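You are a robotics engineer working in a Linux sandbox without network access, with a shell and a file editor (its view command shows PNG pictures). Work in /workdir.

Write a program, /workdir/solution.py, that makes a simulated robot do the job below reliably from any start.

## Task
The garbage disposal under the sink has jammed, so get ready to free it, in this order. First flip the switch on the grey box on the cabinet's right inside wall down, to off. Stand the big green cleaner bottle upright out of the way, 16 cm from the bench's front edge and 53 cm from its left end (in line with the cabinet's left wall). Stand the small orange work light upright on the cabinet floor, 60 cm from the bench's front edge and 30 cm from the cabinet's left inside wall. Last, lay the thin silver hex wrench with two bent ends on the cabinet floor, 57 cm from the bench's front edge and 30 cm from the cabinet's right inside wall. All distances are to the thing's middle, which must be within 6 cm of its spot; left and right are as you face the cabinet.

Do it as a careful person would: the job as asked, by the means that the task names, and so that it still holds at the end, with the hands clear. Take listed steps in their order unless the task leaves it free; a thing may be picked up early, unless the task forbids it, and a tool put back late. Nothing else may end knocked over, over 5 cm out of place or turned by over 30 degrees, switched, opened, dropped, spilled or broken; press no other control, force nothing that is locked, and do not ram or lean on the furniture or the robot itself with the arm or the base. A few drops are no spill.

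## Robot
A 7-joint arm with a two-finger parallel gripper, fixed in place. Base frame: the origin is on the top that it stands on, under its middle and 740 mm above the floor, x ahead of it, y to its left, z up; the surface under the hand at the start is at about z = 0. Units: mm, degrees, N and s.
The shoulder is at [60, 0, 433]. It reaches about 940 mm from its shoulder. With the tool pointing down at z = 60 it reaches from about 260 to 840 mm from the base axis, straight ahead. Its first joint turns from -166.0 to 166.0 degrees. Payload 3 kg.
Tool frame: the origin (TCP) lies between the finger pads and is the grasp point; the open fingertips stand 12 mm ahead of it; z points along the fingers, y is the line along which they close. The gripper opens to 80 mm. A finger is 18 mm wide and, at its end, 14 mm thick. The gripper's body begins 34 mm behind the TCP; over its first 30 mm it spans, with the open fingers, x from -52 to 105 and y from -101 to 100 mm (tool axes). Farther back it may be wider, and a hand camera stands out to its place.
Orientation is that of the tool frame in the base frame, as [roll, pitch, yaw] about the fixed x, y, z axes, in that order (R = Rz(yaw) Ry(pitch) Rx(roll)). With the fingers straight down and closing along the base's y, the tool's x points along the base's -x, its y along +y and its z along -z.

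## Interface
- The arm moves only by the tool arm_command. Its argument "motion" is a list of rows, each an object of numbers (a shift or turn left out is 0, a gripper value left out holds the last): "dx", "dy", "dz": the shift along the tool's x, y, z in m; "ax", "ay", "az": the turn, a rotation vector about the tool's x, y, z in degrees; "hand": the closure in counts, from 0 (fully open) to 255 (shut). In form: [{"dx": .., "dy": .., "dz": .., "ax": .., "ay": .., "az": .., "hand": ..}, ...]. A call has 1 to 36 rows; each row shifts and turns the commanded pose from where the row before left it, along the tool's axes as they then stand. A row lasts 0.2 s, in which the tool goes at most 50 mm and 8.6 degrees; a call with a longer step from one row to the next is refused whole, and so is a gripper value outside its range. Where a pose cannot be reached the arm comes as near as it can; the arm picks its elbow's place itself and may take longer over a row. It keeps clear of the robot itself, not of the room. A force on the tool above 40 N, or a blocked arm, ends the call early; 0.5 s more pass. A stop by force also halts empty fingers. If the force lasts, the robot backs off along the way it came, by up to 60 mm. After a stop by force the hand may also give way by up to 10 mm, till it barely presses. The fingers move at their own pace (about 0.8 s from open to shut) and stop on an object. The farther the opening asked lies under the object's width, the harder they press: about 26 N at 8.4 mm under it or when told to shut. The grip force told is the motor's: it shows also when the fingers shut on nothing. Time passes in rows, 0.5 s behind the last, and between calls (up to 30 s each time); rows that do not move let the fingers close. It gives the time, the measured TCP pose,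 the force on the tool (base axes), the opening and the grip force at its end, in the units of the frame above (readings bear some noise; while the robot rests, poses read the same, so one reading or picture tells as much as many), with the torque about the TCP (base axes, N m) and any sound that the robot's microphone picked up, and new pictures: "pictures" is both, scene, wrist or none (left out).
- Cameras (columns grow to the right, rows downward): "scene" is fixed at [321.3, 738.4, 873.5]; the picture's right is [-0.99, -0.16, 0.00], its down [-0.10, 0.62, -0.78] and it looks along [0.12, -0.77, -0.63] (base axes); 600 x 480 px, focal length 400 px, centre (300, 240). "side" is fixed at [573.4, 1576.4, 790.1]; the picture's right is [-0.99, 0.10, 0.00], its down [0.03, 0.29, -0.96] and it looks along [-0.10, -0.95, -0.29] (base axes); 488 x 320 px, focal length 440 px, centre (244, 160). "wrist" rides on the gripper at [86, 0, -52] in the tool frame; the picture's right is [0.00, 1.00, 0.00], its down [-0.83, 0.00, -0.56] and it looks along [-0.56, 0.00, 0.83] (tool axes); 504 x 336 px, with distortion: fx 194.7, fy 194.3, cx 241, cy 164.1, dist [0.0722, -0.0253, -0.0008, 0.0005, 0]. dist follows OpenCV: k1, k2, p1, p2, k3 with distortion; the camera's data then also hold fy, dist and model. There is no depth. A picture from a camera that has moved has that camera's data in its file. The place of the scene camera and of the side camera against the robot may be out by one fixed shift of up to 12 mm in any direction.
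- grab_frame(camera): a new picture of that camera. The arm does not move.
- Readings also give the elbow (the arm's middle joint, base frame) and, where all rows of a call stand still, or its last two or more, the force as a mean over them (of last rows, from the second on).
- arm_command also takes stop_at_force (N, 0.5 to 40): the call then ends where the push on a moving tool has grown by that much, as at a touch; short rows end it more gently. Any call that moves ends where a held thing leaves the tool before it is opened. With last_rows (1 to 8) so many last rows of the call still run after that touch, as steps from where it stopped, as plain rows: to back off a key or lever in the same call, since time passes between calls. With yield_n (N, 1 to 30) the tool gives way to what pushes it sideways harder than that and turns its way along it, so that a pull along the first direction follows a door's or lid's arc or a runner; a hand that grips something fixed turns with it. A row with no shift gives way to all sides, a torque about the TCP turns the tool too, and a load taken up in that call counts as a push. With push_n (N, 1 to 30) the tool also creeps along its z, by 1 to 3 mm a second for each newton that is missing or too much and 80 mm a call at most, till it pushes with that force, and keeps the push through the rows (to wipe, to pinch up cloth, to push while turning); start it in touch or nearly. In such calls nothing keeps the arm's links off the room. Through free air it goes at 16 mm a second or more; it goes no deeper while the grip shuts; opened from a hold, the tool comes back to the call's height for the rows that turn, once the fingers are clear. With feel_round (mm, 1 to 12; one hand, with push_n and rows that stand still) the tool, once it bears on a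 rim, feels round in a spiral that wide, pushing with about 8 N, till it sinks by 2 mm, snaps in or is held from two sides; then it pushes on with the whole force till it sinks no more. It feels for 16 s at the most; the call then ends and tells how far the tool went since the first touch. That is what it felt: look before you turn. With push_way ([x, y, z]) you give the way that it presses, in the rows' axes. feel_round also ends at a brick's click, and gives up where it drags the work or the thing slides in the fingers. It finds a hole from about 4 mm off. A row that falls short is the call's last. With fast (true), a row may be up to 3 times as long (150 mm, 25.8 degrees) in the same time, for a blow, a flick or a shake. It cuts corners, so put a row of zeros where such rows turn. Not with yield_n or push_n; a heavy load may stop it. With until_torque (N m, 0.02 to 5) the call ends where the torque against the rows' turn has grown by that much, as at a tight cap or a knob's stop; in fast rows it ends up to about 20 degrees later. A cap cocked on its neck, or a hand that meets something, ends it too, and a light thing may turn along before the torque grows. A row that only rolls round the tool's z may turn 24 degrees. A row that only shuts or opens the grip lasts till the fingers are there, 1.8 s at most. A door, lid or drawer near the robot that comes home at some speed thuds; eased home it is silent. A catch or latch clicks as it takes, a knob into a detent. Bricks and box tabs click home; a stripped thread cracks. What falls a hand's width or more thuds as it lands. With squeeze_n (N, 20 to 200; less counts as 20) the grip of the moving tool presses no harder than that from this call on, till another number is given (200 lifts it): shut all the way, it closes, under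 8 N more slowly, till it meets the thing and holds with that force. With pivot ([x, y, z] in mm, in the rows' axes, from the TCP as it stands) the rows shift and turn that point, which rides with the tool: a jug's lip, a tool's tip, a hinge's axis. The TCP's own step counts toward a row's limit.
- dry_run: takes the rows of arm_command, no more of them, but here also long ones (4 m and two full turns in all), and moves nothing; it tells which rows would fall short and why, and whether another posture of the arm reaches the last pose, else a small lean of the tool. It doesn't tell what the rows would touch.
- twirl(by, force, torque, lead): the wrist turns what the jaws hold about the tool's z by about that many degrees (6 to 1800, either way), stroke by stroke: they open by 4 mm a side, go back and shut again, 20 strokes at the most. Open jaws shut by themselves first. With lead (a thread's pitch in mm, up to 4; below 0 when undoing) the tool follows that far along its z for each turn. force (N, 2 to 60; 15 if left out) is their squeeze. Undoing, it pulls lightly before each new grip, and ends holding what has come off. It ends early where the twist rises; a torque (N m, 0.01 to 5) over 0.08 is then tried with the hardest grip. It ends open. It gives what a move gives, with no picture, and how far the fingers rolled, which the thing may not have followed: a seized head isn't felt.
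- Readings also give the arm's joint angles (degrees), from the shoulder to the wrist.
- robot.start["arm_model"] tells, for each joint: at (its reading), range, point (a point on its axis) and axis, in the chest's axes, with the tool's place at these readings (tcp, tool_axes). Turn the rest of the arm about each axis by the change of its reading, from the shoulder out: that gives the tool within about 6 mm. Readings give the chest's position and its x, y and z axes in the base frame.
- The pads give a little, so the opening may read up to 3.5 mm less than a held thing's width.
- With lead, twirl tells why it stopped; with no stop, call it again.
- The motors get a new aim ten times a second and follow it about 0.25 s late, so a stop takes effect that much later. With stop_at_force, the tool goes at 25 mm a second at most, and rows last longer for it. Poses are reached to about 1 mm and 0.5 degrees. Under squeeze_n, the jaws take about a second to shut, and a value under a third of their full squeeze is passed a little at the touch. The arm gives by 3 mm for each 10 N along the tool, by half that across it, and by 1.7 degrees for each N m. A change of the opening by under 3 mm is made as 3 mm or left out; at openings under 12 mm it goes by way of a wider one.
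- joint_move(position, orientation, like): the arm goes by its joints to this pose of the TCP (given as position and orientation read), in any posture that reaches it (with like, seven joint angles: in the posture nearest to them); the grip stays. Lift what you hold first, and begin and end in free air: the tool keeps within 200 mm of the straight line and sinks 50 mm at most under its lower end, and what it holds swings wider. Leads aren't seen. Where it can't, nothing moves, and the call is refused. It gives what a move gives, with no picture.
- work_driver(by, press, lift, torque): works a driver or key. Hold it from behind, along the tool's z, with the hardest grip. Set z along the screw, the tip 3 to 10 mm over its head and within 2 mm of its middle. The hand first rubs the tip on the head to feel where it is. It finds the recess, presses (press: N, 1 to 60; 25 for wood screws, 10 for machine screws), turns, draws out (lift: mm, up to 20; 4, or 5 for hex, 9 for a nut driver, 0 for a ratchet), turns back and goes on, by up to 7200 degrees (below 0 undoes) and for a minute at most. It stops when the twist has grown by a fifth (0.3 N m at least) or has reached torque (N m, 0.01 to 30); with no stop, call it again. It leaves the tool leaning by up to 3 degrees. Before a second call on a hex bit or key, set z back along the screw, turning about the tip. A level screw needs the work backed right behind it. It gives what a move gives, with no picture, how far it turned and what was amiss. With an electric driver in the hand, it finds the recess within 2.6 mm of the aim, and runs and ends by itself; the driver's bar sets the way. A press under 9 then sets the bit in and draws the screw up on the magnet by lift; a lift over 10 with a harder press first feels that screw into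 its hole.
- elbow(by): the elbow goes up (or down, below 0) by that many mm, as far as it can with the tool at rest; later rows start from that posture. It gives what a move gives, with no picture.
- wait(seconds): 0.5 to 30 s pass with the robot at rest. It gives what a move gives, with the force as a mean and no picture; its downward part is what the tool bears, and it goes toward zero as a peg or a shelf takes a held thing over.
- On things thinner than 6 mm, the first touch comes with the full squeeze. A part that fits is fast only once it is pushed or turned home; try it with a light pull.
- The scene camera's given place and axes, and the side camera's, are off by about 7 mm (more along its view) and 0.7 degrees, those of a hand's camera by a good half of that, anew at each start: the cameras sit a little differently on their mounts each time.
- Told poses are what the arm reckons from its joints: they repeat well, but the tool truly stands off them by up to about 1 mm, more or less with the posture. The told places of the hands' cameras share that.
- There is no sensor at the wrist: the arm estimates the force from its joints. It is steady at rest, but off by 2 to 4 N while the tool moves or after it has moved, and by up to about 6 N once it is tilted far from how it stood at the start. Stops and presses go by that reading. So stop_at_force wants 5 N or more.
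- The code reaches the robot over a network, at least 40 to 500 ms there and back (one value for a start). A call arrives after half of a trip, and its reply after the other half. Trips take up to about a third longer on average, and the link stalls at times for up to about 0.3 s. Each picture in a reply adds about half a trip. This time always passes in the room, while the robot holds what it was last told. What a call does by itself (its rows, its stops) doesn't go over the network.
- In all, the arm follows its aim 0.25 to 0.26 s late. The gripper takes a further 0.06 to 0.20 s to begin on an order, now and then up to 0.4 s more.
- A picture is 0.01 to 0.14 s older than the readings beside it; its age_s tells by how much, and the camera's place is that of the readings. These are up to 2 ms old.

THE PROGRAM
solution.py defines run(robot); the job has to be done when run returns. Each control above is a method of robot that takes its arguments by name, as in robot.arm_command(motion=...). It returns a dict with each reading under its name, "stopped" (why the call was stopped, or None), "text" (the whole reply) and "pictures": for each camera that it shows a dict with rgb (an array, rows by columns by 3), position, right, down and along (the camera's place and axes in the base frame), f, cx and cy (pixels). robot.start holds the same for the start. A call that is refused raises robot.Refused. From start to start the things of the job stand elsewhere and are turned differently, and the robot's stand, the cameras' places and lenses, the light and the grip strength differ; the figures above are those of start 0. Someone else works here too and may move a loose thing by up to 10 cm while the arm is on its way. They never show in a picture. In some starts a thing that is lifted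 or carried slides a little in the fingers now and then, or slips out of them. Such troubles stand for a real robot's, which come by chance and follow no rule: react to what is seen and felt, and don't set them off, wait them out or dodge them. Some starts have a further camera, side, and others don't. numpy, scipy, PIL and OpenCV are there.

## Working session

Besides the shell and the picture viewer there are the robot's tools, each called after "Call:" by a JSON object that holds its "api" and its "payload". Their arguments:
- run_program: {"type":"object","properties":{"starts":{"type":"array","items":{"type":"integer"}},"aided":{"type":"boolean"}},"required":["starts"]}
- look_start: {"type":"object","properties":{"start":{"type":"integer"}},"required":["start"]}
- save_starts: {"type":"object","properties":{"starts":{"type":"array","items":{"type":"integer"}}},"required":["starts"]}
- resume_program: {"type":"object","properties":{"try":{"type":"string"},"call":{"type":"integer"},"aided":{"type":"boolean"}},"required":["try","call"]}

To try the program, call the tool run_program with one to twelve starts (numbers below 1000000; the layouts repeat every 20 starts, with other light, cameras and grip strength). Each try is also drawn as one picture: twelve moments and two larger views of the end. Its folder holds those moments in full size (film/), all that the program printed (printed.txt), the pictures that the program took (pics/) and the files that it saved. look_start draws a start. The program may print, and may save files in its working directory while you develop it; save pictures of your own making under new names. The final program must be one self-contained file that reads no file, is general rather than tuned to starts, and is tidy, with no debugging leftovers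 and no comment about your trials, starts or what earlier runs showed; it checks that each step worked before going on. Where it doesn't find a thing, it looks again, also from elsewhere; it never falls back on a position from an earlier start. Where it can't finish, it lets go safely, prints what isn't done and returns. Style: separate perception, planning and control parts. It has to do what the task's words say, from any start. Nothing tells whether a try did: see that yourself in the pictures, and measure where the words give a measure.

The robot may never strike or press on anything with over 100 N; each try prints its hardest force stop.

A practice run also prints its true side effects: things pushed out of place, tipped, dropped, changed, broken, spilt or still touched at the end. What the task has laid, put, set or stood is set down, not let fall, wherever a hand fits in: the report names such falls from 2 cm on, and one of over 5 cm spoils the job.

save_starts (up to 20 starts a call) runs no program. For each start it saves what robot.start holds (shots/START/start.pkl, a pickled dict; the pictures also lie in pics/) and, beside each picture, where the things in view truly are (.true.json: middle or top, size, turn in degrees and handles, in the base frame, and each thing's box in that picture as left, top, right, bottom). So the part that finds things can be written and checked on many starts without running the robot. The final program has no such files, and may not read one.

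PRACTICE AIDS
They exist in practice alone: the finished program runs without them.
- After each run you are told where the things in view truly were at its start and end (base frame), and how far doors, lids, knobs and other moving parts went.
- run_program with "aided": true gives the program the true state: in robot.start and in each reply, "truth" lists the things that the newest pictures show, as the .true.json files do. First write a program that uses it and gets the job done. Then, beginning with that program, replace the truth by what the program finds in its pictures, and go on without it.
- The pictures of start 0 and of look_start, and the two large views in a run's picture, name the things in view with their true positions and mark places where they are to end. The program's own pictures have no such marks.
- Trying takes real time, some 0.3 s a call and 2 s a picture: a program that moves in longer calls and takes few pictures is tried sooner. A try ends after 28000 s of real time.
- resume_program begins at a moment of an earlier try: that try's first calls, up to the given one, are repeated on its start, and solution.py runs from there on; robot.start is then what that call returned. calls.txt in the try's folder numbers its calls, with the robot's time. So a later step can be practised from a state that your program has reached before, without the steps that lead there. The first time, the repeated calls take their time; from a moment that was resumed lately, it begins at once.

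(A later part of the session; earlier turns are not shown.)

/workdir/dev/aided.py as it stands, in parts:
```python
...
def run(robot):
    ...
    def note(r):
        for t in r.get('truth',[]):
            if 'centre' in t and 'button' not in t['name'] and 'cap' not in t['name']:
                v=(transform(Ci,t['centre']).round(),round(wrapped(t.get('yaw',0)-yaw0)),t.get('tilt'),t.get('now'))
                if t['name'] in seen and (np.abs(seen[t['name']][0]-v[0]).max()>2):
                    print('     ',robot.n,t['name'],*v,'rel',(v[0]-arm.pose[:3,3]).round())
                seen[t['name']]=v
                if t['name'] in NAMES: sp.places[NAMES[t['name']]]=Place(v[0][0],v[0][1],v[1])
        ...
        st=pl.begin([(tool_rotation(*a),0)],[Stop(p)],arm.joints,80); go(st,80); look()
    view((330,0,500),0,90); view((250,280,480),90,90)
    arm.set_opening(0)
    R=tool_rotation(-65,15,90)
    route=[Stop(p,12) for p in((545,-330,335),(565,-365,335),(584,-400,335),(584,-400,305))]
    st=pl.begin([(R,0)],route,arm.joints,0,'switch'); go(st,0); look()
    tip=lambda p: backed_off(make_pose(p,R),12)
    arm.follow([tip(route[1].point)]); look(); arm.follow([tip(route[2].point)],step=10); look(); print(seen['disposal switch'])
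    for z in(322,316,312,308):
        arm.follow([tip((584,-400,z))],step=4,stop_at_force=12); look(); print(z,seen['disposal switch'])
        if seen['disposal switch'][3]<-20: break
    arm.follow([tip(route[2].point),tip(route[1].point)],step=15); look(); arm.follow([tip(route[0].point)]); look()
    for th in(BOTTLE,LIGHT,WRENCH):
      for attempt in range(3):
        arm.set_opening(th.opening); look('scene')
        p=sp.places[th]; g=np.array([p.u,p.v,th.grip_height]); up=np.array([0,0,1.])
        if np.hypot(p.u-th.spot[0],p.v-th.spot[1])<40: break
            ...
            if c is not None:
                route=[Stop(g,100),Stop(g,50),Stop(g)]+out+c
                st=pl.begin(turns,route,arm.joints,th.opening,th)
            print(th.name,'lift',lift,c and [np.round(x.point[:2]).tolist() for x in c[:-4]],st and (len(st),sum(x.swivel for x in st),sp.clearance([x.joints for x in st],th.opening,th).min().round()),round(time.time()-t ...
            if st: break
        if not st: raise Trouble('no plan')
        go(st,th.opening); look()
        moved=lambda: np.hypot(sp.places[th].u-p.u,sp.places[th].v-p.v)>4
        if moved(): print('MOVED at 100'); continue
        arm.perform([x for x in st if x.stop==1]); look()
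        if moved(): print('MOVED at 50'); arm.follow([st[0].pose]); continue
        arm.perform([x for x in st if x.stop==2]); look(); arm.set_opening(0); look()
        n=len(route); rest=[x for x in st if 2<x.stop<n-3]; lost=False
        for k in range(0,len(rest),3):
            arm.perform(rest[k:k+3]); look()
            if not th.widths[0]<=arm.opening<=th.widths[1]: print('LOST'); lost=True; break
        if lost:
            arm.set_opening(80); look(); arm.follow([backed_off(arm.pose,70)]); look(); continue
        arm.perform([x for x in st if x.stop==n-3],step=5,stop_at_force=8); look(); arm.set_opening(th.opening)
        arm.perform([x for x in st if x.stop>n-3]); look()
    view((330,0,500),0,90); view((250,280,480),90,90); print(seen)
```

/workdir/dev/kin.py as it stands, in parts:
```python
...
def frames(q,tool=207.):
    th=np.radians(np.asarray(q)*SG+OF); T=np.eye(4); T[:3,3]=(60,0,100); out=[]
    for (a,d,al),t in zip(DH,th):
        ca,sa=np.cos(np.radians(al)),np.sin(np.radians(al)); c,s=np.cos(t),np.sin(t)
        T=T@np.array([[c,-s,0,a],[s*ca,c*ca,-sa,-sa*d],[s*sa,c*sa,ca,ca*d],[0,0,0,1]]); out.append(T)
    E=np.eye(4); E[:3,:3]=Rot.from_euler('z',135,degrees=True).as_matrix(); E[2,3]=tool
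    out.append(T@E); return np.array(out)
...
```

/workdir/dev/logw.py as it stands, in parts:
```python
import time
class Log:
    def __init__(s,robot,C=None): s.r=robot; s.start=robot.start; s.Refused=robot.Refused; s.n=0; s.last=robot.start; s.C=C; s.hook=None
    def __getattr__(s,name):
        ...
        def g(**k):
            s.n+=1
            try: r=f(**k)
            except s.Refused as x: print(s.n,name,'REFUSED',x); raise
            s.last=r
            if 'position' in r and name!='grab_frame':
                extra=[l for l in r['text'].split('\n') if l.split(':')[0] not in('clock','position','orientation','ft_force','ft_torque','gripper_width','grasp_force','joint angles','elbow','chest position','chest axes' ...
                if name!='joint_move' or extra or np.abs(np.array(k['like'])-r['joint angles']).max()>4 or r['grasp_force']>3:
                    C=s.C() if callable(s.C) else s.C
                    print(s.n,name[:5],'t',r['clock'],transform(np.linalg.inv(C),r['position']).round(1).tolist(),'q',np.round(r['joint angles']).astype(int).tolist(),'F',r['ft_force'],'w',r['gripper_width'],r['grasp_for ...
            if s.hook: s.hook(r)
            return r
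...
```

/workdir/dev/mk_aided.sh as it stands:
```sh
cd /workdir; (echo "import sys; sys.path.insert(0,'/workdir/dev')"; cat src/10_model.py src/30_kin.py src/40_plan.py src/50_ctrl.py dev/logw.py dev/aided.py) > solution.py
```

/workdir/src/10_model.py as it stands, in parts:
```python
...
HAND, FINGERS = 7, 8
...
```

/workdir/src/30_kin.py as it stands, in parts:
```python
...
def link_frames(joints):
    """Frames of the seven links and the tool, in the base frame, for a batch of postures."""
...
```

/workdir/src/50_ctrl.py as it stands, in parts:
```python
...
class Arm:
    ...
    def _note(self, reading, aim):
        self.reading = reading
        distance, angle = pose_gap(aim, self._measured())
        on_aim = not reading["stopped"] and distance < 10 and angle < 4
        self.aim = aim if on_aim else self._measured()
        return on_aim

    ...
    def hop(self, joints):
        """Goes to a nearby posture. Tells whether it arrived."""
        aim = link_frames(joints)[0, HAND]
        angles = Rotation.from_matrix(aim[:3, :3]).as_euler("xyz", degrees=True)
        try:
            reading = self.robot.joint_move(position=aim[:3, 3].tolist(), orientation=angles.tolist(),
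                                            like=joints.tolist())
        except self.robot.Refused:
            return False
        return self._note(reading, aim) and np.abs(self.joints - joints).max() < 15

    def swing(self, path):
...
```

Call:
{"api": "run_program", "payload": {"starts": [0,3], "aided": true}}

```text
start 0: the program ran to its end; ended at 136 s after 141 calls; force stops 0; side effects: none; picture: runs/005_start0/film.png
truly, at the start (base frame, mm): green cleaner bottle middle [818.0, -33.0, 138.0], turned 97.0 degrees; bench front strip top [145.0, 138.0, 0.0], turned -135.0 degrees; work light middle [498.0, 83.0, 41.0], turned -107.0 degrees; sink cabinet floor top [410.0, -269.0, 0.0], turned -135.0 degrees; offset hex wrench middle [375.0, -7.0, 3.0], turned -123.0 degrees; white bottle cap middle [818.0, -33.0, 270.0], turned 97.0 degrees; work light button middle [498.0, 83.0, 85.0], slid to -0.0 (shut 0.0, open 3.0); left cabinet door middle [873.0, 368.0, 307.0], turned to 177.0 degrees (shut 0.0, open 178.0)
truly, at the end (base frame, mm): green cleaner bottle middle [480.0, 424.0, 138.0], turned 97.0 degrees; bench front strip top [145.0, 138.0, 0.0], turned -135.0 degrees; work light middle [579.0, -99.0, 41.0], turned -89.0 degrees; sink cabinet floor top [410.0, -269.0, 0.0], turned -135.0 degrees; offset hex wrench middle [361.0, -278.0, 3.0], turned -123.0 degrees; white bottle cap middle [480.0, 424.0, 270.0], turned 97.0 degrees
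truly, parts that move: work light button slides from 0 (shut) to 3 (open) mm: -0 at the start, -0 to -0 on the way, -0 at the end; left cabinet door turns from 0 (shut) to 178 (open) degrees: 177 at the start, 177 to 177 on the way, 177 at the end; disposal switch turns from -25 (shut) to 25 (open) degrees: 25 at the start, -25 to 25 on the way, -25 at the end; tank temperature dial turns from -70 (shut) to 70 (open) degrees: 0 at the start, 0 to 0 on the way, 0 at the end; right cabinet door turns from 0 (shut) to 178 (open) degrees: 177 at the start, 177 to 177 on the way, 177 at the end; strap clasp turns from 0 (shut) to 90 (open) degrees: 0 at the start, 0 to 0 on the way, 0 at the end; extinguisher strap turns from 0 (shut) to 115 (open) degrees: 0 at the start, 0 to 0 on the way, 0 at the end; spray bottle trigger turns from 0 (shut) to 20 (open) degrees: -0 at the start, -0 to -0 on the way, -0 at the end
] -78 0 None rel [  1.   0. -10.]
125 arm_c t 119.4 [571.7, -140.0, 13.3] q [25, 67, -48, 134, 101, 44, 19] F [1.7, -0.6, 1.4] w 6.0 25.3 ["stopped in row 3: the force on the tool changed by as much as was asked; the commanded pose now lies on the row's line, as far along as the tool got"] 
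      126 offset hex wrench [ 572. -141.    3.] -78 0 None rel [  0.  -1. -10.]
127 arm_c t 120.7 [571.6, -140.0, 13.3] q [25, 67, -48, 134, 101, 44, 19] F [1.5, -0.4, 1.0] w 35.9 0.1 ['mean force: [1.51, -0.43, 1.03]'] 
128 arm_c t 122.9 [569.3, -140.7, 94.3] q [32, 56, -58, 142, 90, 46, 23] F [1.1, -0.9, -0.4] w 35.9 0.1  
130 arm_c t 123.8 [569.4, -140.8, 94.0] q [32, 56, -58, 142, 90, 46, 23] F [1.0, -1.0, -0.3] w 35.9 0.1 ['mean force: [1.02, -0.95, -0.34]'] 
path 4 0.2
path 3 0.0
{'green cleaner bottle': (array([159., 440., 138.]), 142, 0, None), 'work light': (array([599., 140.,  41.]), -44, 0, None), 'offset hex wrench': (array([ 572., -141.,    3.]), -78, 0, None), 'left cabinet door': (array([477., 678., 307.]), 45, None, 177.0), 'disposal switch': (array([ 587., -388.,  294.]), 45, None, -25.0), 'right cabinet door': (array([ 477., -677.,  307.]), 45, None, 177.0), 'scrap bowl': (array([ 340., -400.,   34.]), -90, 0, None), 'carrot end': (array([ 326., -391.,   15.]), -10, 0, None), 'flat screwdriver': (array([ 420., -140.,   15.]), -96, 0, None), 'tank temperature dial': (array([ 963., -252.,  313.]), 45, None, 0.0), 'water pump pliers': (array([ 320., -171.,    8.]), -82, 1, None), 'radish end': (array([ 321., -530.,   11.]), -35, 0, None), 'tongs': (array([ 423., -625.,   15.]), -90, 0, None), 'strap clasp': (array([848., 383., 352.]), 45, None, 0.0), 'steel sink stopper': (array([729., 272.,  11.]), -90, 0, None), 'extinguisher strap': (array([910., 372., 352.]), 45, None, 0.0), 'fire extinguisher': (array([905., 386., 393.]), -70, 0, None), 'bundle of clear bags': (array([924., 361., 102.]), 45, None, None), 'sponge': (array([320., 306.,  16.]), 45, None, None), 'dish cloth': (array([384., 498.,   1.]), 45, None, None), 'clear plastic tub': (array([1037.,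  285.,   67.]), -90, 180, None), 'adjustable spanner': (array([290., 131.,   8.]), -90, 0, None), 'dish soap': (array([360., 681., 113.]), -5, 0, None), 'spray bottle trigger': (array([319., 765., 225.]), 45, None, -0.0), 'spray bottle': (array([355., 765., 135.]), 0, 0, None), 'blue drain tray': (array([ 854., -104.,    9.]), -86, 0, None), 'long white bin': (array([967., -47., 130.]), -97, 14, None)}

start 3: the program crashed; ended at 42 s after 39 calls; force stops 0; side effects: none; picture: runs/005_start3/film.png
truly, at the start (base frame, mm): green cleaner bottle middle [602.0, 455.0, 138.0], turned 142.0 degrees; work light middle [327.0, 365.0, 41.0], turned -167.0 degrees; sink cabinet floor top [480.0, 0.0, 0.0], turned -90.0 degrees; offset hex wrench middle [281.0, 236.0, 3.0], turned 97.0 degrees; tank temperature dial middle [843.0, -152.0, 313.0], turned to 0.0 degrees (shut -70.0, open 70.0)
truly, at the end (base frame, mm): disposal switch middle [467.0, -289.0, 294.0], turned to -25.0 degrees (shut -25.0, open 25.0); green cleaner bottle middle [602.0, 455.0, 138.0], turned 142.0 degrees; work light middle [327.0, 365.0, 41.0], turned -167.0 degrees; sink cabinet floor top [480.0, 0.0, 0.0], turned -90.0 degrees; offset hex wrench middle [281.0, 236.0, 3.0], turned 97.0 degrees; white bottle cap middle [602.0, 455.0, 270.0], turned 142.0 degrees; strap clasp middle [728.0, 483.0, 352.0], turned to 0.0 degrees (shut 0.0, open 90.0); extinguisher strap middle [791.0, 471.0, 352.0], turned to 0.0 degrees (shut 0.0, open 115.0); fire extinguisher middle [786.0, 487.0, 393.0], turned -70.0 degrees; steel sink stopper middle [610.0, 373.0, 11.0], turned -90.0 degrees; bundle of clear bags middle [804.0, 461.0, 102.0]
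truly, parts that move: tank temperature dial turns from -70 (shut) to 70 (open) degrees: 0 at the start, 0 to 0 on the way, 0 at the end; disposal switch turns from -25 (shut) to 25 (open) degrees: 25 at the start, -25 to 25 on the way, -25 at the end; work light button slides from 0 (shut) to 3 (open) mm: -0 at the start, -0 to -0 on the way, -0 at the end; right cabinet door turns from 0 (shut) to 178 (open) degrees: 177 at the start, 177 to 177 on the way, 177 at the end; strap clasp turns from 0 (shut) to 90 (open) degrees: 0 at the start, 0 to 0 on the way, 0 at the end; extinguisher strap turns from 0 (shut) to 115 (open) degrees: 0 at the start, 0 to 0 on the way, 0 at the end
254.   -3. -300.]
312 (array([ 587., -389.,  306.]), 0, None, 25.0)
28 arm_c t 29.8 [579.7, -389.3, 313.9] q [-22, -1, -3, 154, -132, 55, -110] F [-2.1, -1.3, 6.9] w 0.0 33.3  
      29 carrot end [ 355. -392.   15.] -50 0 None rel [-224.   -3. -296.]
      29 carrot end [ 340. -417.   15.] -90 0 None rel [-239.  -28. -296.]
      29 carrot end [ 325. -392.   15.] -10 0 None rel [-254.   -3. -296.]
308 (array([ 587., -389.,  306.]), 0, None, 25.0)
30 arm_c t 31.5 [560.2, -355.0, 338.4] q [-21, -10, -1, 160, -126, 55, -115] F [-0.1, -2.1, -0.3] w 0.0 33.9  
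      31 disposal switch [ 587. -389.  294.] 0 None -25.0 rel [ 27. -35. -44.]
      31 carrot end [ 355. -392.   15.] -50 0 None rel [-205.  -38. -323.]
      31 carrot end [ 340. -417.   15.] -90 0 None rel [-220.  -63. -323.]
      31 carrot end [ 325. -392.   15.] -10 0 None rel [-235.  -38. -323.]
32 arm_c t 32.6 [540.1, -319.6, 338.1] q [-18, -15, 2, 165, -121, 57, -116] F [-0.2, -2.3, -0.2] w 0.0 33.2  
      33 carrot end [ 355. -392.   15.] -50 0 None rel [-185.  -73. -323.]
      33 carrot end [ 340. -417.   15.] -90 0 None rel [-200.  -98. -323.]
      33 carrot end [ 325. -392.   15.] -10 0 None rel [-215.  -73. -323.]
34 arm_c t 34.2 [540.1, -319.3, 338.4] q [-18, -15, 2, 165, -121, 56, -116] F [-0.8, -1.7, -0.3] w 72.0 0.0 ['mean force: [-0.82, -1.74, -0.31]'] 
      35 carrot end [ 355. -392.   15.] -50 0 None rel [-185.  -73. -323.]
      35 carrot end [ 340. -417.   15.] -90 0 None rel [-200.  -98. -323.]
      35 carrot end [ 325. -392.   15.] -10 0 None rel [-215.  -73. -323.]
cleaner bottle lift 40 [[590.0, 290.0], [590.0, 260.0], [560.0, 190.0], [530.0, 160.0], [470.0, 130.0], [420.0, 130.0], [380.0, 150.0], [320.0, 210.0], [250.0, 350.0], [160.0, 440.0]] (55, np.int64(7), np.float64(16.0)) 1.6
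path 3 0.1
39 joint t 42.0 [614.8, 211.0, 347.5] q [52, 1, -8, 150, -146, 61, -9] F [0.5, -2.2, -2.6] w 72.0 0.1  [  71.    1.  -27.  150. -146.   61.   -9.]
Traceback (most recent call last):
  File "solution.py", line 682, in run
    go(st,th.opening); look()
    ~~^^^^^^^^^^^^^^^
  File "solution.py", line 646, in go
    if path is None or not arm.swing(path): raise Trouble('no way')
                                            ^^^^^^^^^^^^^^^^^^^^^^^
<run_path>.Trouble: no way
```

```bash
cd /workdir; grep -v "carrot\|radish" runs/005_start0/printed.txt | cut -c1-230 | sed 's/\[.mean force[^]]*\].\]//' | head -150
```

```text
{'green cleaner bottle': (array([722., 355., 138.]), 142, 0, None), 'work light': (array([413., 211.,  41.]), -62, 0, None), 'offset hex wrench': (array([390.,  61.,   3.]), -78, 0, None), 'left cabinet door': (array([477., 678., 
path 3 0.0
path 2 0.0
9 arm_c t 10.3 [249.7, 280.0, 479.7] q [30, -20, 3, 132, 1, 67, -12] F [1.7, -0.1, 0.3] w 0.0 17.1  
path 3 0.0
10 joint t 12.1 [426.0, 154.2, 421.8] q [14, -21, 4, 144, -34, 66, -44] F [1.1, -0.5, -0.4] w 0.0 17.4  [ 14. -21.   4. 144. -34.  66. -44.]
11 joint t 13.7 [526.2, 14.3, 399.4] q [-3, -22, 4, 156, -70, 65, -76] F [-0.3, 1.3, 0.5] w 0.0 17.7  [ -3. -22.   4. 156. -70.  65. -76.]
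12 joint t 15.2 [571.5, -158.8, 370.1] q [-19, -18, -5, 160, -89, 66, -98] F [1.0, 0.7, -0.2] w 0.0 17.8  [-19. -18.  -5. 160. -89.  65. -98.]
13 joint t 16.5 [539.5, -320.1, 337.9] q [-36, -15, -13, 165, -109, 66, -120] F [1.7, 1.7, -0.1] w 0.0 17.3  [ -36.  -15.  -13.  165. -109.   66. -120.]
15 arm_c t 17.7 [560.0, -355.0, 338.1] q [-39, -11, -17, 160, -115, 62, -119] F [0.2, 3.3, -0.1] w 0.0 17.7  
17 arm_c t 19.2 [578.8, -389.5, 337.6] q [-41, -6, -20, 156, -120, 59, -118] F [1.0, 0.5, -0.1] w 0.0 17.9  
(array([ 587., -388.,  306.]), 45, None, 25.0)
19 arm_c t 20.8 [578.6, -389.6, 326.1] q [-41, -4, -20, 155, -121, 59, -116] F [-0.9, 2.7, 1.9] w 0.0 17.9  
322 (array([ 587., -389.,  305.]), 45, None, 20.0)
21 arm_c t 21.9 [578.9, -388.8, 320.4] q [-41, -3, -20, 155, -121, 59, -115] F [1.7, 1.5, 1.4] w 0.0 17.2  
      22 disposal switch [ 586. -388.  301.] 45 None 4.8 rel [  7.   1. -18.]
316 (array([ 586., -388.,  301.]), 45, None, 4.8)
23 arm_c t 22.9 [578.9, -389.6, 315.3] q [-41, -2, -20, 155, -121, 59, -114] F [0.9, 1.8, -0.1] w 0.0 17.7 ['heard: click'] 
      24 disposal switch [ 587. -388.  294.] 45 None -25.0 rel [  8.   1. -21.]
312 (array([ 587., -388.,  294.]), 45, None, -25.0)
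25 arm_c t 24.6 [560.2, -354.1, 338.4] q [-38, -11, -17, 160, -115, 62, -119] F [-0.2, 1.2, 0.9] w 0.0 17.2  
27 arm_c t 25.7 [540.0, -319.2, 338.1] q [-36, -15, -13, 165, -109, 66, -120] F [0.7, 1.8, -0.2] w 0.0 17.5  
29 arm_c t 27.2 [540.1, -319.6, 338.5] q [-36, -15, -13, 165, -109, 66, -120] F [1.4, 1.2, -0.6] w 72.0 0.1  
cleaner bottle lift 40 [[570.0, 310.0], [510.0, 310.0], [250.0, 440.0], [160.0, 440.0]] (42, np.int64(0), np.float64(16.0)) 1.2
path 4 0.1
37 arm_c t 39.0 [678.5, 329.6, 272.8] q [49, 49, -49, 113, -151, 46, 18] F [2.6, 0.5, -1.8] w 72.0 0.1  
39 arm_c t 41.2 [721.8, 355.3, 269.7] q [43, 54, -48, 101, -151, 41, 18] F [0.7, 2.4, -1.4] w 72.0 0.0  
41 arm_c t 43.1 [722.1, 355.3, 269.9] q [43, 54, -48, 101, -151, 41, 18] F [1.8, 3.2, -1.8] w 42.1 26.0  
43 arm_c t 44.6 [705.6, 346.3, 302.1] q [46, 48, -50, 107, -153, 41, 17] F [2.4, 2.0, -9.3] w 42.1 25.8  
      44 green cleaner bottle [706. 345. 170.] 142 0 None rel [   1.   -2. -132.]
45 arm_c t 46.6 [651.7, 330.0, 310.2] q [55, 42, -53, 118, -151, 44, 14] F [1.6, 2.2, -9.8] w 42.1 25.6  
      46 green cleaner bottle [652. 329. 178.] 142 0 None rel [   0.   -1. -132.]
47 arm_c t 48.5 [590.7, 319.6, 310.7] q [65, 37, -56, 128, -146, 48, 10] F [2.9, 1.7, -8.8] w 42.1 26.0  
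      48 green cleaner bottle [591. 319. 179.] 142 0 None rel [   0.   -1. -131.]
49 arm_c t 50.5 [529.2, 309.3, 310.6] q [74, 30, -58, 137, -141, 52, 5] F [1.1, 1.4, -8.2] w 42.1 25.8  
      50 green cleaner bottle [529. 309. 179.] 142 0 None rel [  -1.   -1. -131.]
51 arm_c t 52.4 [466.1, 331.0, 310.9] q [82, 28, -58, 139, -131, 54, -2] F [2.4, 2.3, -9.7] w 42.1 25.1  
      52 green cleaner bottle [466. 331. 179.] 142 0 None rel [  -1.   -1. -131.]
53 arm_c t 54.4 [401.1, 363.6, 310.3] q [88, 28, -55, 137, -120, 56, -9] F [2.7, 2.0, -8.0] w 42.1 26.1  
      54 green cleaner bottle [401. 364. 178.] 142 0 None rel [  -1.   -0. -132.]
55 arm_c t 56.3 [336.0, 396.0, 310.8] q [91, 28, -50, 134, -110, 58, -16] F [1.9, 1.9, -8.8] w 42.1 25.6  
      56 green cleaner bottle [336. 396. 179.] 142 0 None rel [  -1.   -1. -131.]
57 arm_c t 58.2 [270.4, 427.7, 310.9] q [94, 31, -46, 128, -100, 60, -22] F [0.2, 1.5, -8.2] w 42.1 25.8  
      58 green cleaner bottle [271. 428. 179.] 142 0 None rel [  -1.   -1. -131.]
59 arm_c t 60.2 [204.4, 438.9, 311.4] q [97, 32, -41, 125, -92, 64, -27] F [1.7, 0.8, -8.8] w 42.1 26.2  
      60 green cleaner bottle [205. 439. 180.] 142 0 None rel [  -0.   -1. -130.]
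61 arm_c t 62.0 [159.5, 438.5, 296.6] q [98, 34, -37, 122, -87, 67, -29] F [2.3, 2.6, -7.6] w 42.1 25.8  
      62 green cleaner bottle [160. 439. 165.] 142 0 None rel [   0.   -1. -130.]
63 arm_c t 62.9 [159.0, 439.6, 281.3] q [99, 37, -38, 121, -86, 66, -27] F [1.2, 2.9, -9.1] w 42.1 26.1  
      64 green cleaner bottle [159. 440. 150.] 142 0 None rel [  -1.    0. -130.]
65 arm_c t 64.3 [159.2, 439.0, 269.7] q [98, 38, -37, 121, -86, 65, -26] F [1.9, 2.7, -6.8] w 42.1 25.6  
      66 green cleaner bottle [159. 440. 138.] 142 0 None rel [  -1.    0. -130.]
67 arm_c t 65.6 [159.3, 439.0, 269.8] q [98, 38, -37, 121, -86, 65, -26] F [1.9, 2.5, -1.0] w 72.3 0.0  
68 arm_c t 68.2 [99.1, 403.7, 333.8] q [105, 26, -35, 126, -83, 75, -33] F [1.5, 1.1, -1.6] w 72.3 0.1  
70 arm_c t 69.2 [99.0, 403.8, 333.6] q [105, 26, -35, 126, -83, 75, -33] F [1.5, 1.3, -1.6] w 72.3 0.0  
72 arm_c t 70.3 [99.0, 403.8, 333.5] q [105, 26, -35, 126, -83, 75, -33] F [1.5, 1.3, -1.6] w 80.1 0.2  
work light lift 40 [[550.0, 140.0], [600.0, 140.0]] (23, np.int64(0), np.float64(34.0)) 0.9
path 3 0.0
79 arm_c t 79.3 [413.1, 211.1, 113.7] q [63, 37, -42, 139, 64, 26, 72] F [0.8, 0.2, 0.5] w 80.1 0.2  
81 arm_c t 80.9 [413.1, 210.5, 63.9] q [57, 44, -34, 134, 74, 24, 66] F [1.5, -1.1, 0.4] w 80.1 0.1  
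83 arm_c t 82.2 [412.9, 210.4, 64.0] q [57, 44, -34, 134, 74, 24, 66] F [0.8, -0.3, 0.9] w 29.9 26.5  
85 arm_c t 84.1 [432.8, 201.1, 104.4] q [59, 38, -40, 138, 66, 26, 68] F [0.3, -0.5, -1.4] w 29.9 25.4  
      86 work light [432. 202.  81.] -62 0 None rel [ -1.   1. -23.]
87 arm_c t 86.4 [491.4, 169.8, 103.9] q [50, 40, -40, 135, 64, 27, 50] F [0.9, 0.1, -1.9] w 29.9 25.8  
      88 work light [491. 170.  81.] -50 0 None rel [ -0.  -0. -23.]
89 arm_c t 88.6 [549.8, 139.3, 103.6] q [42, 42, -41, 131, 63, 30, 38] F [1.7, -0.7, -2.0] w 29.9 25.7  
      90 work light [549. 139.  81.] -44 0 None rel [ -1.  -1. -23.]
91 arm_c t 90.3 [600.2, 140.1, 88.5] q [35, 48, -40, 122, 62, 33, 37] F [1.2, -0.8, -2.1] w 29.9 26.3  
      92 work light [599. 140.  66.] -44 0 None rel [ -1.   0. -23.]
93 arm_c t 91.2 [600.6, 139.8, 74.1] q [33, 50, -38, 121, 63, 32, 36] F [1.0, 0.1, -0.7] w 29.9 26.6  
      94 work light [599. 140.  51.] -44 0 None rel [ -1.   0. -23.]
95 arm_c t 92.9 [600.3, 139.9, 64.0] q [32, 51, -37, 120, 64, 32, 36] F [0.9, 0.2, 0.3] w 29.9 25.6 ["stopped in row 3: the force on the tool changed by as much as was asked; the commanded pose now lies on the row's line, as far a
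      96 work light [599. 140.  41.] -44 0 None rel [ -1.   0. -23.]
97 arm_c t 94.2 [600.3, 139.9, 64.0] q [32, 51, -37, 120, 64, 32, 36] F [1.3, 0.0, 0.3] w 80.1 0.1  
98 arm_c t 96.4 [599.9, 139.8, 143.9] q [39, 41, -46, 126, 54, 36, 42] F [1.9, -0.9, -0.2] w 80.1 0.0  
100 arm_c t 97.3 [600.1, 139.8, 144.2] q [39, 41, -46, 126, 54, 36, 42] F [1.8, -1.3, -0.4] w 80.1 0.1  
102 arm_c t 98.6 [600.1, 139.8, 144.2] q [39, 41, -46, 126, 54, 36, 42] F [1.9, -1.3, -0.5] w 36.4 0.1  
hex wrench lift 40 [[410.0, 20.0], [570.0, -140.0]] (26, np.int64(0), np.float64(12.0)) 1.2
path 3 0.1
107 arm_c t 104.3 [390.3, 61.0, 63.0] q [60, 42, -39, 151, 102, 25, 49] F [0.9, -0.3, 1.9] w 36.4 0.0  
109 arm_c t 105.9 [389.8, 60.9, 12.9] q [58, 52, -34, 144, 112, 29, 44] F [1.2, 0.1, 0.6] w 36.4 0.0  
111 arm_c t 107.2 [390.1, 60.9, 13.4] q [58, 52, -34, 144, 112, 29, 44] F [1.5, -0.3, 1.3] w 6.0 25.9  
113 arm_c t 109.2 [400.2, 40.4, 53.8] q [58, 45, -39, 150, 106, 28, 43] F [1.8, 0.1, 0.2] w 6.0 25.7  
      114 offset hex wrench [401.  40.  44.] -78 0 None rel [  1.  -0. -10.]
115 arm_c t 111.2 [442.6, -12.3, 53.3] q [52, 49, -44, 150, 106, 33, 34] F [0.1, -0.1, -0.2] w 6.0 26.4  
      116 offset hex wrench [442. -13.  43.] -78 0 None rel [  0.  -1. -10.]
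117 arm_c t 113.1 [490.3, -60.5, 53.9] q [44, 54, -48, 147, 103, 38, 27] F [1.2, 1.1, 1.1] w 6.0 25.9  
      118 offset hex wrench [490. -61.  43.] -78 0 None rel [  0.  -1. -10.]
119 arm_c t 115.0 [538.7, -108.6, 54.0] q [35, 59, -51, 142, 99, 42, 23] F [1.7, -0.2, 1.2] w 6.0 26.3  
      120 offset hex wrench [ 538. -109.   44.] -78 0 None rel [  0.  -1. -10.]
121 arm_c t 116.8 [571.1, -140.1, 38.7] q [28, 64, -51, 136, 98, 45, 20] F [0.6, -1.2, -0.6] w 6.0 25.9  
      122 offset hex wrench [ 571. -140.   28.] -78 0 None rel [  1.   0. -10.]
123 arm_c t 117.7 [571.4, -140.1, 23.6] q [26, 66, -49, 135, 100, 44, 19] F [0.7, -0.6, -0.1] w 6.0 26.1  
      124 offset hex wrench [ 571. -140.   13.] -78 0 None rel [  1.   0. -10.]
125 arm_c t 119.4 [571.7, -140.0, 13.3] q [25, 67, -48, 134, 101, 44, 19] F [1.7, -0.6, 1.4] w 6.0 25.3 ["stopped in row 3: the force on the tool changed by as much as was asked; the commanded pose now lies on the row's line, as f
      126 offset hex wrench [ 572. -141.    3.] -78 0 None rel [  0.  -1. -10.]
127 arm_c t 120.7 [571.6, -140.0, 13.3] q [25, 67, -48, 134, 101, 44, 19] F [1.5, -0.4, 1.0] w 35.9 0.1  
128 arm_c t 122.9 [569.3, -140.7, 94.3] q [32, 56, -58, 142, 90, 46, 23] F [1.1, -0.9, -0.4] w 35.9 0.1  
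130 arm_c t 123.8 [569.4, -140.8, 94.0] q [32, 56, -58, 142, 90, 46, 23] F [1.0, -1.0, -0.3] w 35.9 0.1  
path 4 0.2
path 3 0.0
```

View /workdir/runs/005_start0/film.png

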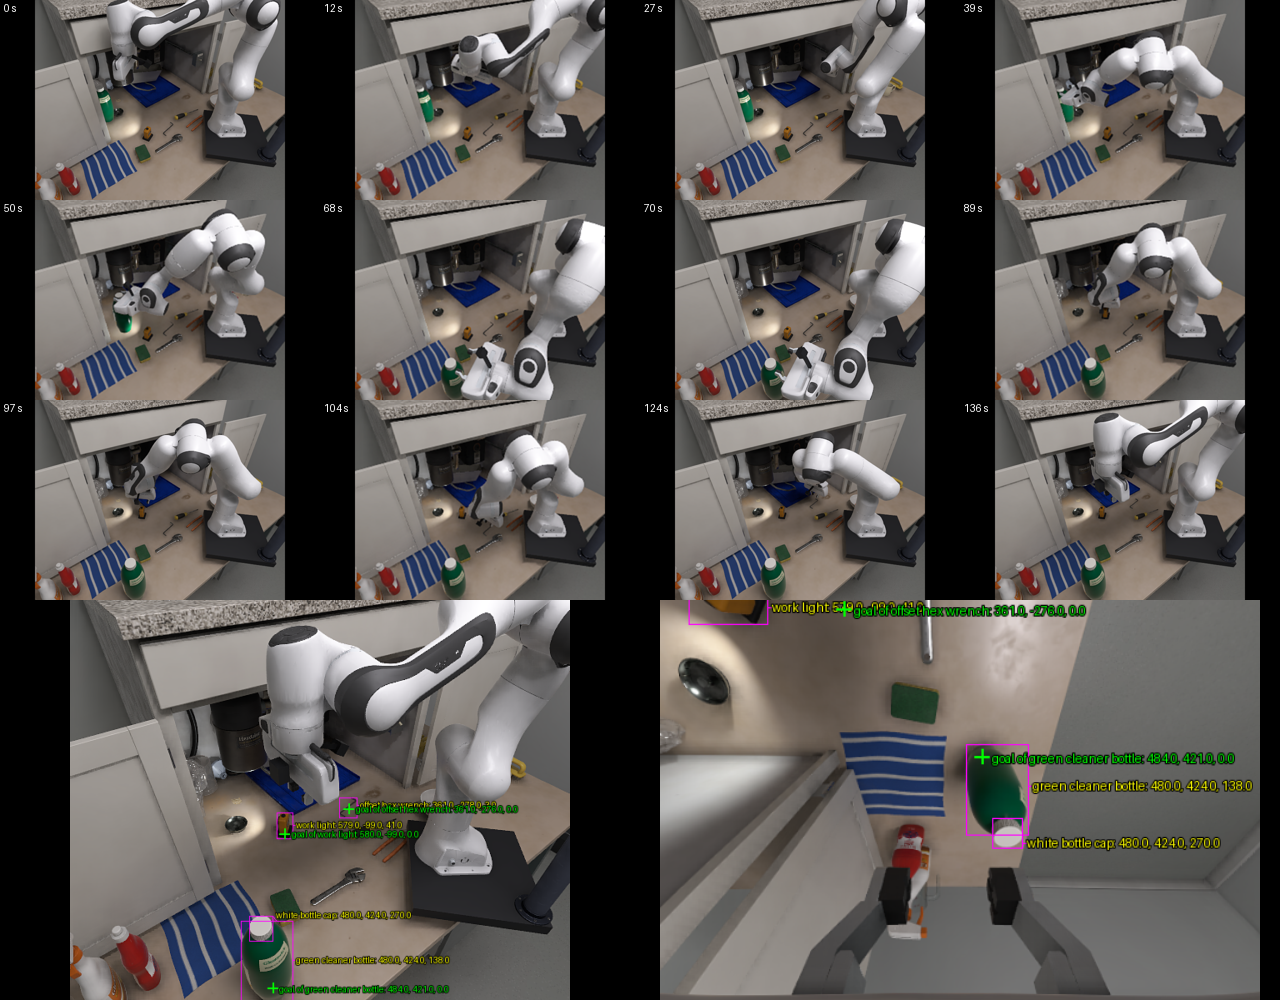

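```bash
cd /workdir; grep -v "carrot\|radish" runs/005_start3/printed.txt | cut -c1-230 | sed 's/\[.mean force[^]]*\].\]//' | head -50; ls runs/005_start3/pics runs/005_start0/pics | grep png | tr '\n' ' '; cat runs/005_start3/calls.txt | cut -c1-200 | sed -n 18,32p
```

```text
{'green cleaner bottle': (array([722., 355., 138.]), 142, 0, None), 'work light': (array([447., 265.,  41.]), -167, 0, None), 'offset hex wrench': (array([401., 136.,   3.]), 97, 0, None), 'tank temperature dial': (array([ 963., -
path 4 0.2
1 joint t 1.4 [777.4, -152.9, 776.8] q [-3, 8, -6, 61, 11, 95, 9] F [0.5, -1.1, -1.0] w 80.0 0.1  [-10.   8.   2.  61.  10.  94.  10.]
path 2 0.0
12 arm_c t 15.7 [250.3, 280.4, 479.9] q [42, -36, 32, 141, 19, 72, -28] F [-0.1, -0.3, -1.0] w 0.0 32.9  
path 3 0.1
13 joint t 17.5 [379.4, 144.0, 369.5] q [36, -24, 24, 150, -8, 75, -44] F [-0.2, 0.5, 0.0] w 0.0 33.2  [ 36. -24.  24. 150.  -8.  75. -45.]
14 joint t 18.9 [429.6, -16.9, 294.9] q [26, -12, 18, 159, -35, 78, -62] F [-0.9, -1.0, 0.9] w 0.0 33.6  [ 29. -11.  16. 159. -36.  78. -61.]
15 joint t 20.7 [541.0, -173.3, 324.0] q [6, -13, 8, 162, -78, 67, -89] F [-0.7, -2.0, 0.3] w 0.0 33.5  [  5. -13.   9. 162. -78.  67. -89.]
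16 joint t 22.5 [540.7, -320.0, 338.1] q [-18, -15, 2, 165, -121, 56, -116] F [0.6, -1.6, 0.5] w 0.0 33.3  [ -19.  -15.    2.  165. -120.   57. -116.]
18 arm_c t 23.6 [559.6, -355.0, 337.7] q [-21, -10, -1, 160, -126, 55, -115] F [-0.6, -2.6, 1.0] w 0.0 33.3  
20 arm_c t 25.2 [578.8, -389.8, 338.0] q [-23, -5, -3, 154, -130, 52, -114] F [-0.7, -1.7, 1.0] w 0.0 33.3  
(array([ 587., -389.,  306.]), 0, None, 25.0)
22 arm_c t 26.7 [579.1, -389.1, 326.3] q [-23, -3, -3, 154, -131, 54, -112] F [-1.8, -1.2, 3.5] w 0.0 33.4  
322 (array([ 587., -389.,  306.]), 0, None, 25.0)
24 arm_c t 27.9 [579.5, -389.5, 319.5] q [-22, -2, -3, 154, -131, 54, -111] F [-2.6, -1.5, 1.2] w 0.0 33.2  
316 (array([ 587., -389.,  306.]), 0, None, 25.0)
26 arm_c t 28.8 [579.5, -389.4, 315.4] q [-22, -1, -3, 154, -132, 55, -111] F [-0.9, -0.7, 1.5] w 0.0 33.3 ['heard: click'] 
312 (array([ 587., -389.,  306.]), 0, None, 25.0)
28 arm_c t 29.8 [579.7, -389.3, 313.9] q [-22, -1, -3, 154, -132, 55, -110] F [-2.1, -1.3, 6.9] w 0.0 33.3  
308 (array([ 587., -389.,  306.]), 0, None, 25.0)
30 arm_c t 31.5 [560.2, -355.0, 338.4] q [-21, -10, -1, 160, -126, 55, -115] F [-0.1, -2.1, -0.3] w 0.0 33.9  
      31 disposal switch [ 587. -389.  294.] 0 None -25.0 rel [ 27. -35. -44.]
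32 arm_c t 32.6 [540.1, -319.6, 338.1] q [-18, -15, 2, 165, -121, 57, -116] F [-0.2, -2.3, -0.2] w 0.0 33.2  
34 arm_c t 34.2 [540.1, -319.3, 338.4] q [-18, -15, 2, 165, -121, 56, -116] F [-0.8, -1.7, -0.3] w 72.0 0.0  
cleaner bottle lift 40 [[590.0, 290.0], [590.0, 260.0], [560.0, 190.0], [530.0, 160.0], [470.0, 130.0], [420.0, 130.0], [380.0, 150.0], [320.0, 210.0], [250.0, 350.0], [160.0, 440.0]] (55, np.int64(7), np.float64(16.0)) 1.6
path 3 0.1
39 joint t 42.0 [614.8, 211.0, 347.5] q [52, 1, -8, 150, -146, 61, -9] F [0.5, -2.2, -2.6] w 72.0 0.1  [  71.    1.  -27.  150. -146.   61.   -9.]
Traceback (most recent call last):
  File "solution.py", line 682, in run
    go(st,th.opening); look()
    ~~^^^^^^^^^^^^^^^
  File "solution.py", line 646, in go
    if path is None or not arm.swing(path): raise Trouble('no way')
                                            ^^^^^^^^^^^^^^^^^^^^^^^
<run_path>.Trouble: no way
000_scene.png 000_side.png 000_wrist.png 005_wrist.png 009_wrist.png 016_wrist.png 019_wrist.png 021_wrist.png 023_wrist.png 025_wrist.png 028_wrist.png 030_wrist.png 032_wrist.png 034_scene.png 041_wrist.png 044_wrist.png 046_wrist.png 048_wrist.png 051_wrist.png 053_wrist.png 055_wrist.png 058_wrist.png 060_wrist.png 062_wrist.png 065_wrist.png 067_wrist.png 069_wrist.png 072_wrist.png 074_wrist.png 076_wrist.png 080_wrist.png 082_scene.png 084_scene.png 090_wrist.png 092_wrist.png 094_wrist.png 097_wrist.png 099_wrist.png 101_wrist.png 104_wrist.png 106_wrist.png 108_wrist.png 110_wrist.png 114_wrist.png 116_scene.png 118_scene.png 121_wrist.png 124_wrist.png 126_wrist.png 128_wrist.png 130_wrist.png 133_wrist.png 135_wrist.png 137_wrist.png 139_wrist.png 142_wrist.png 144_wrist.png 147_wrist.png 149_scene.png 157_wrist.png 160_wrist.png 000_scene.png 000_side.png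 000_wrist.png 009_wrist.png 013_wrist.png 020_wrist.png 022_wrist.png 025_wrist.png 027_wrist.png 029_wrist.png 031_wrist.png 033_wrist.png 036_wrist.png 038_wrist.png 040_scene.png 18 23.6 s arm_command
19 23.7 s grab_frame
20 25.2 s arm_command
21 25.3 s grab_frame
22 26.7 s arm_command
23 26.8 s grab_frame
24 27.9 s arm_command
25 28.0 s grab_frame
26 28.8 s arm_command
27 28.9 s grab_frame
28 29.8 s arm_command
29 29.9 s grab_frame
30 31.5 s arm_command
31 31.6 s grab_frame
32 32.6 s arm_command
```

```bash
cd /workdir; python3 - <<'E'
s=open('src/50_ctrl.py').read()
s=s.replace('''        aim = link_frames(joints)[0, HAND]
''','''        frames = link_frames(joints)[0]
        aim = frames[HAND]
''').replace('''        return self._note(reading, aim) and np.abs(self.joints - joints).max() < 15
''','''        return (self._note(reading, aim)
                and np.abs(link_frames(self.joints)[0] - frames)[:, :3, 3].max() < 30)
''')
open('src/50_ctrl.py','w').write(s)
s=open('dev/logw.py').read()
s=s.replace("import time\n","import time,builtins\n_LOG=open('log.txt','w')\ndef print(*a,loud=False,**k):\n    builtins.print(*a,file=_LOG,flush=True)\n    if loud: builtins.print(*a)\n")
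s=s.replace("'pictures')]","'pictures','mean force')]").replace(" or r['grasp_force']>3:"," or (r['grasp_force']>3 and r['gripper_width']>1):")
open('dev/logw.py','w').write(s)
s=open('dev/aided.py').read()
s=s.replace("'cap' not in t['name']:","'cap' not in t['name'] and ' end' not in t['name']:").replace("print('LOST')","print('LOST',th.name,robot.n,loud=True)").replace("print('MOVED at 100')","print('MOVED at 100',th.name,robot.n,loud=True)").replace("print('MOVED at 50')","print('MOVED at 50',th.name,robot.n,loud=True)")
s=s.replace("for z in(322,316,312,308):","for z in(312,):")
open('dev/aided.py','w').write(s)
E
bash dev/mk_aided.sh
```

```text
(no output)
```

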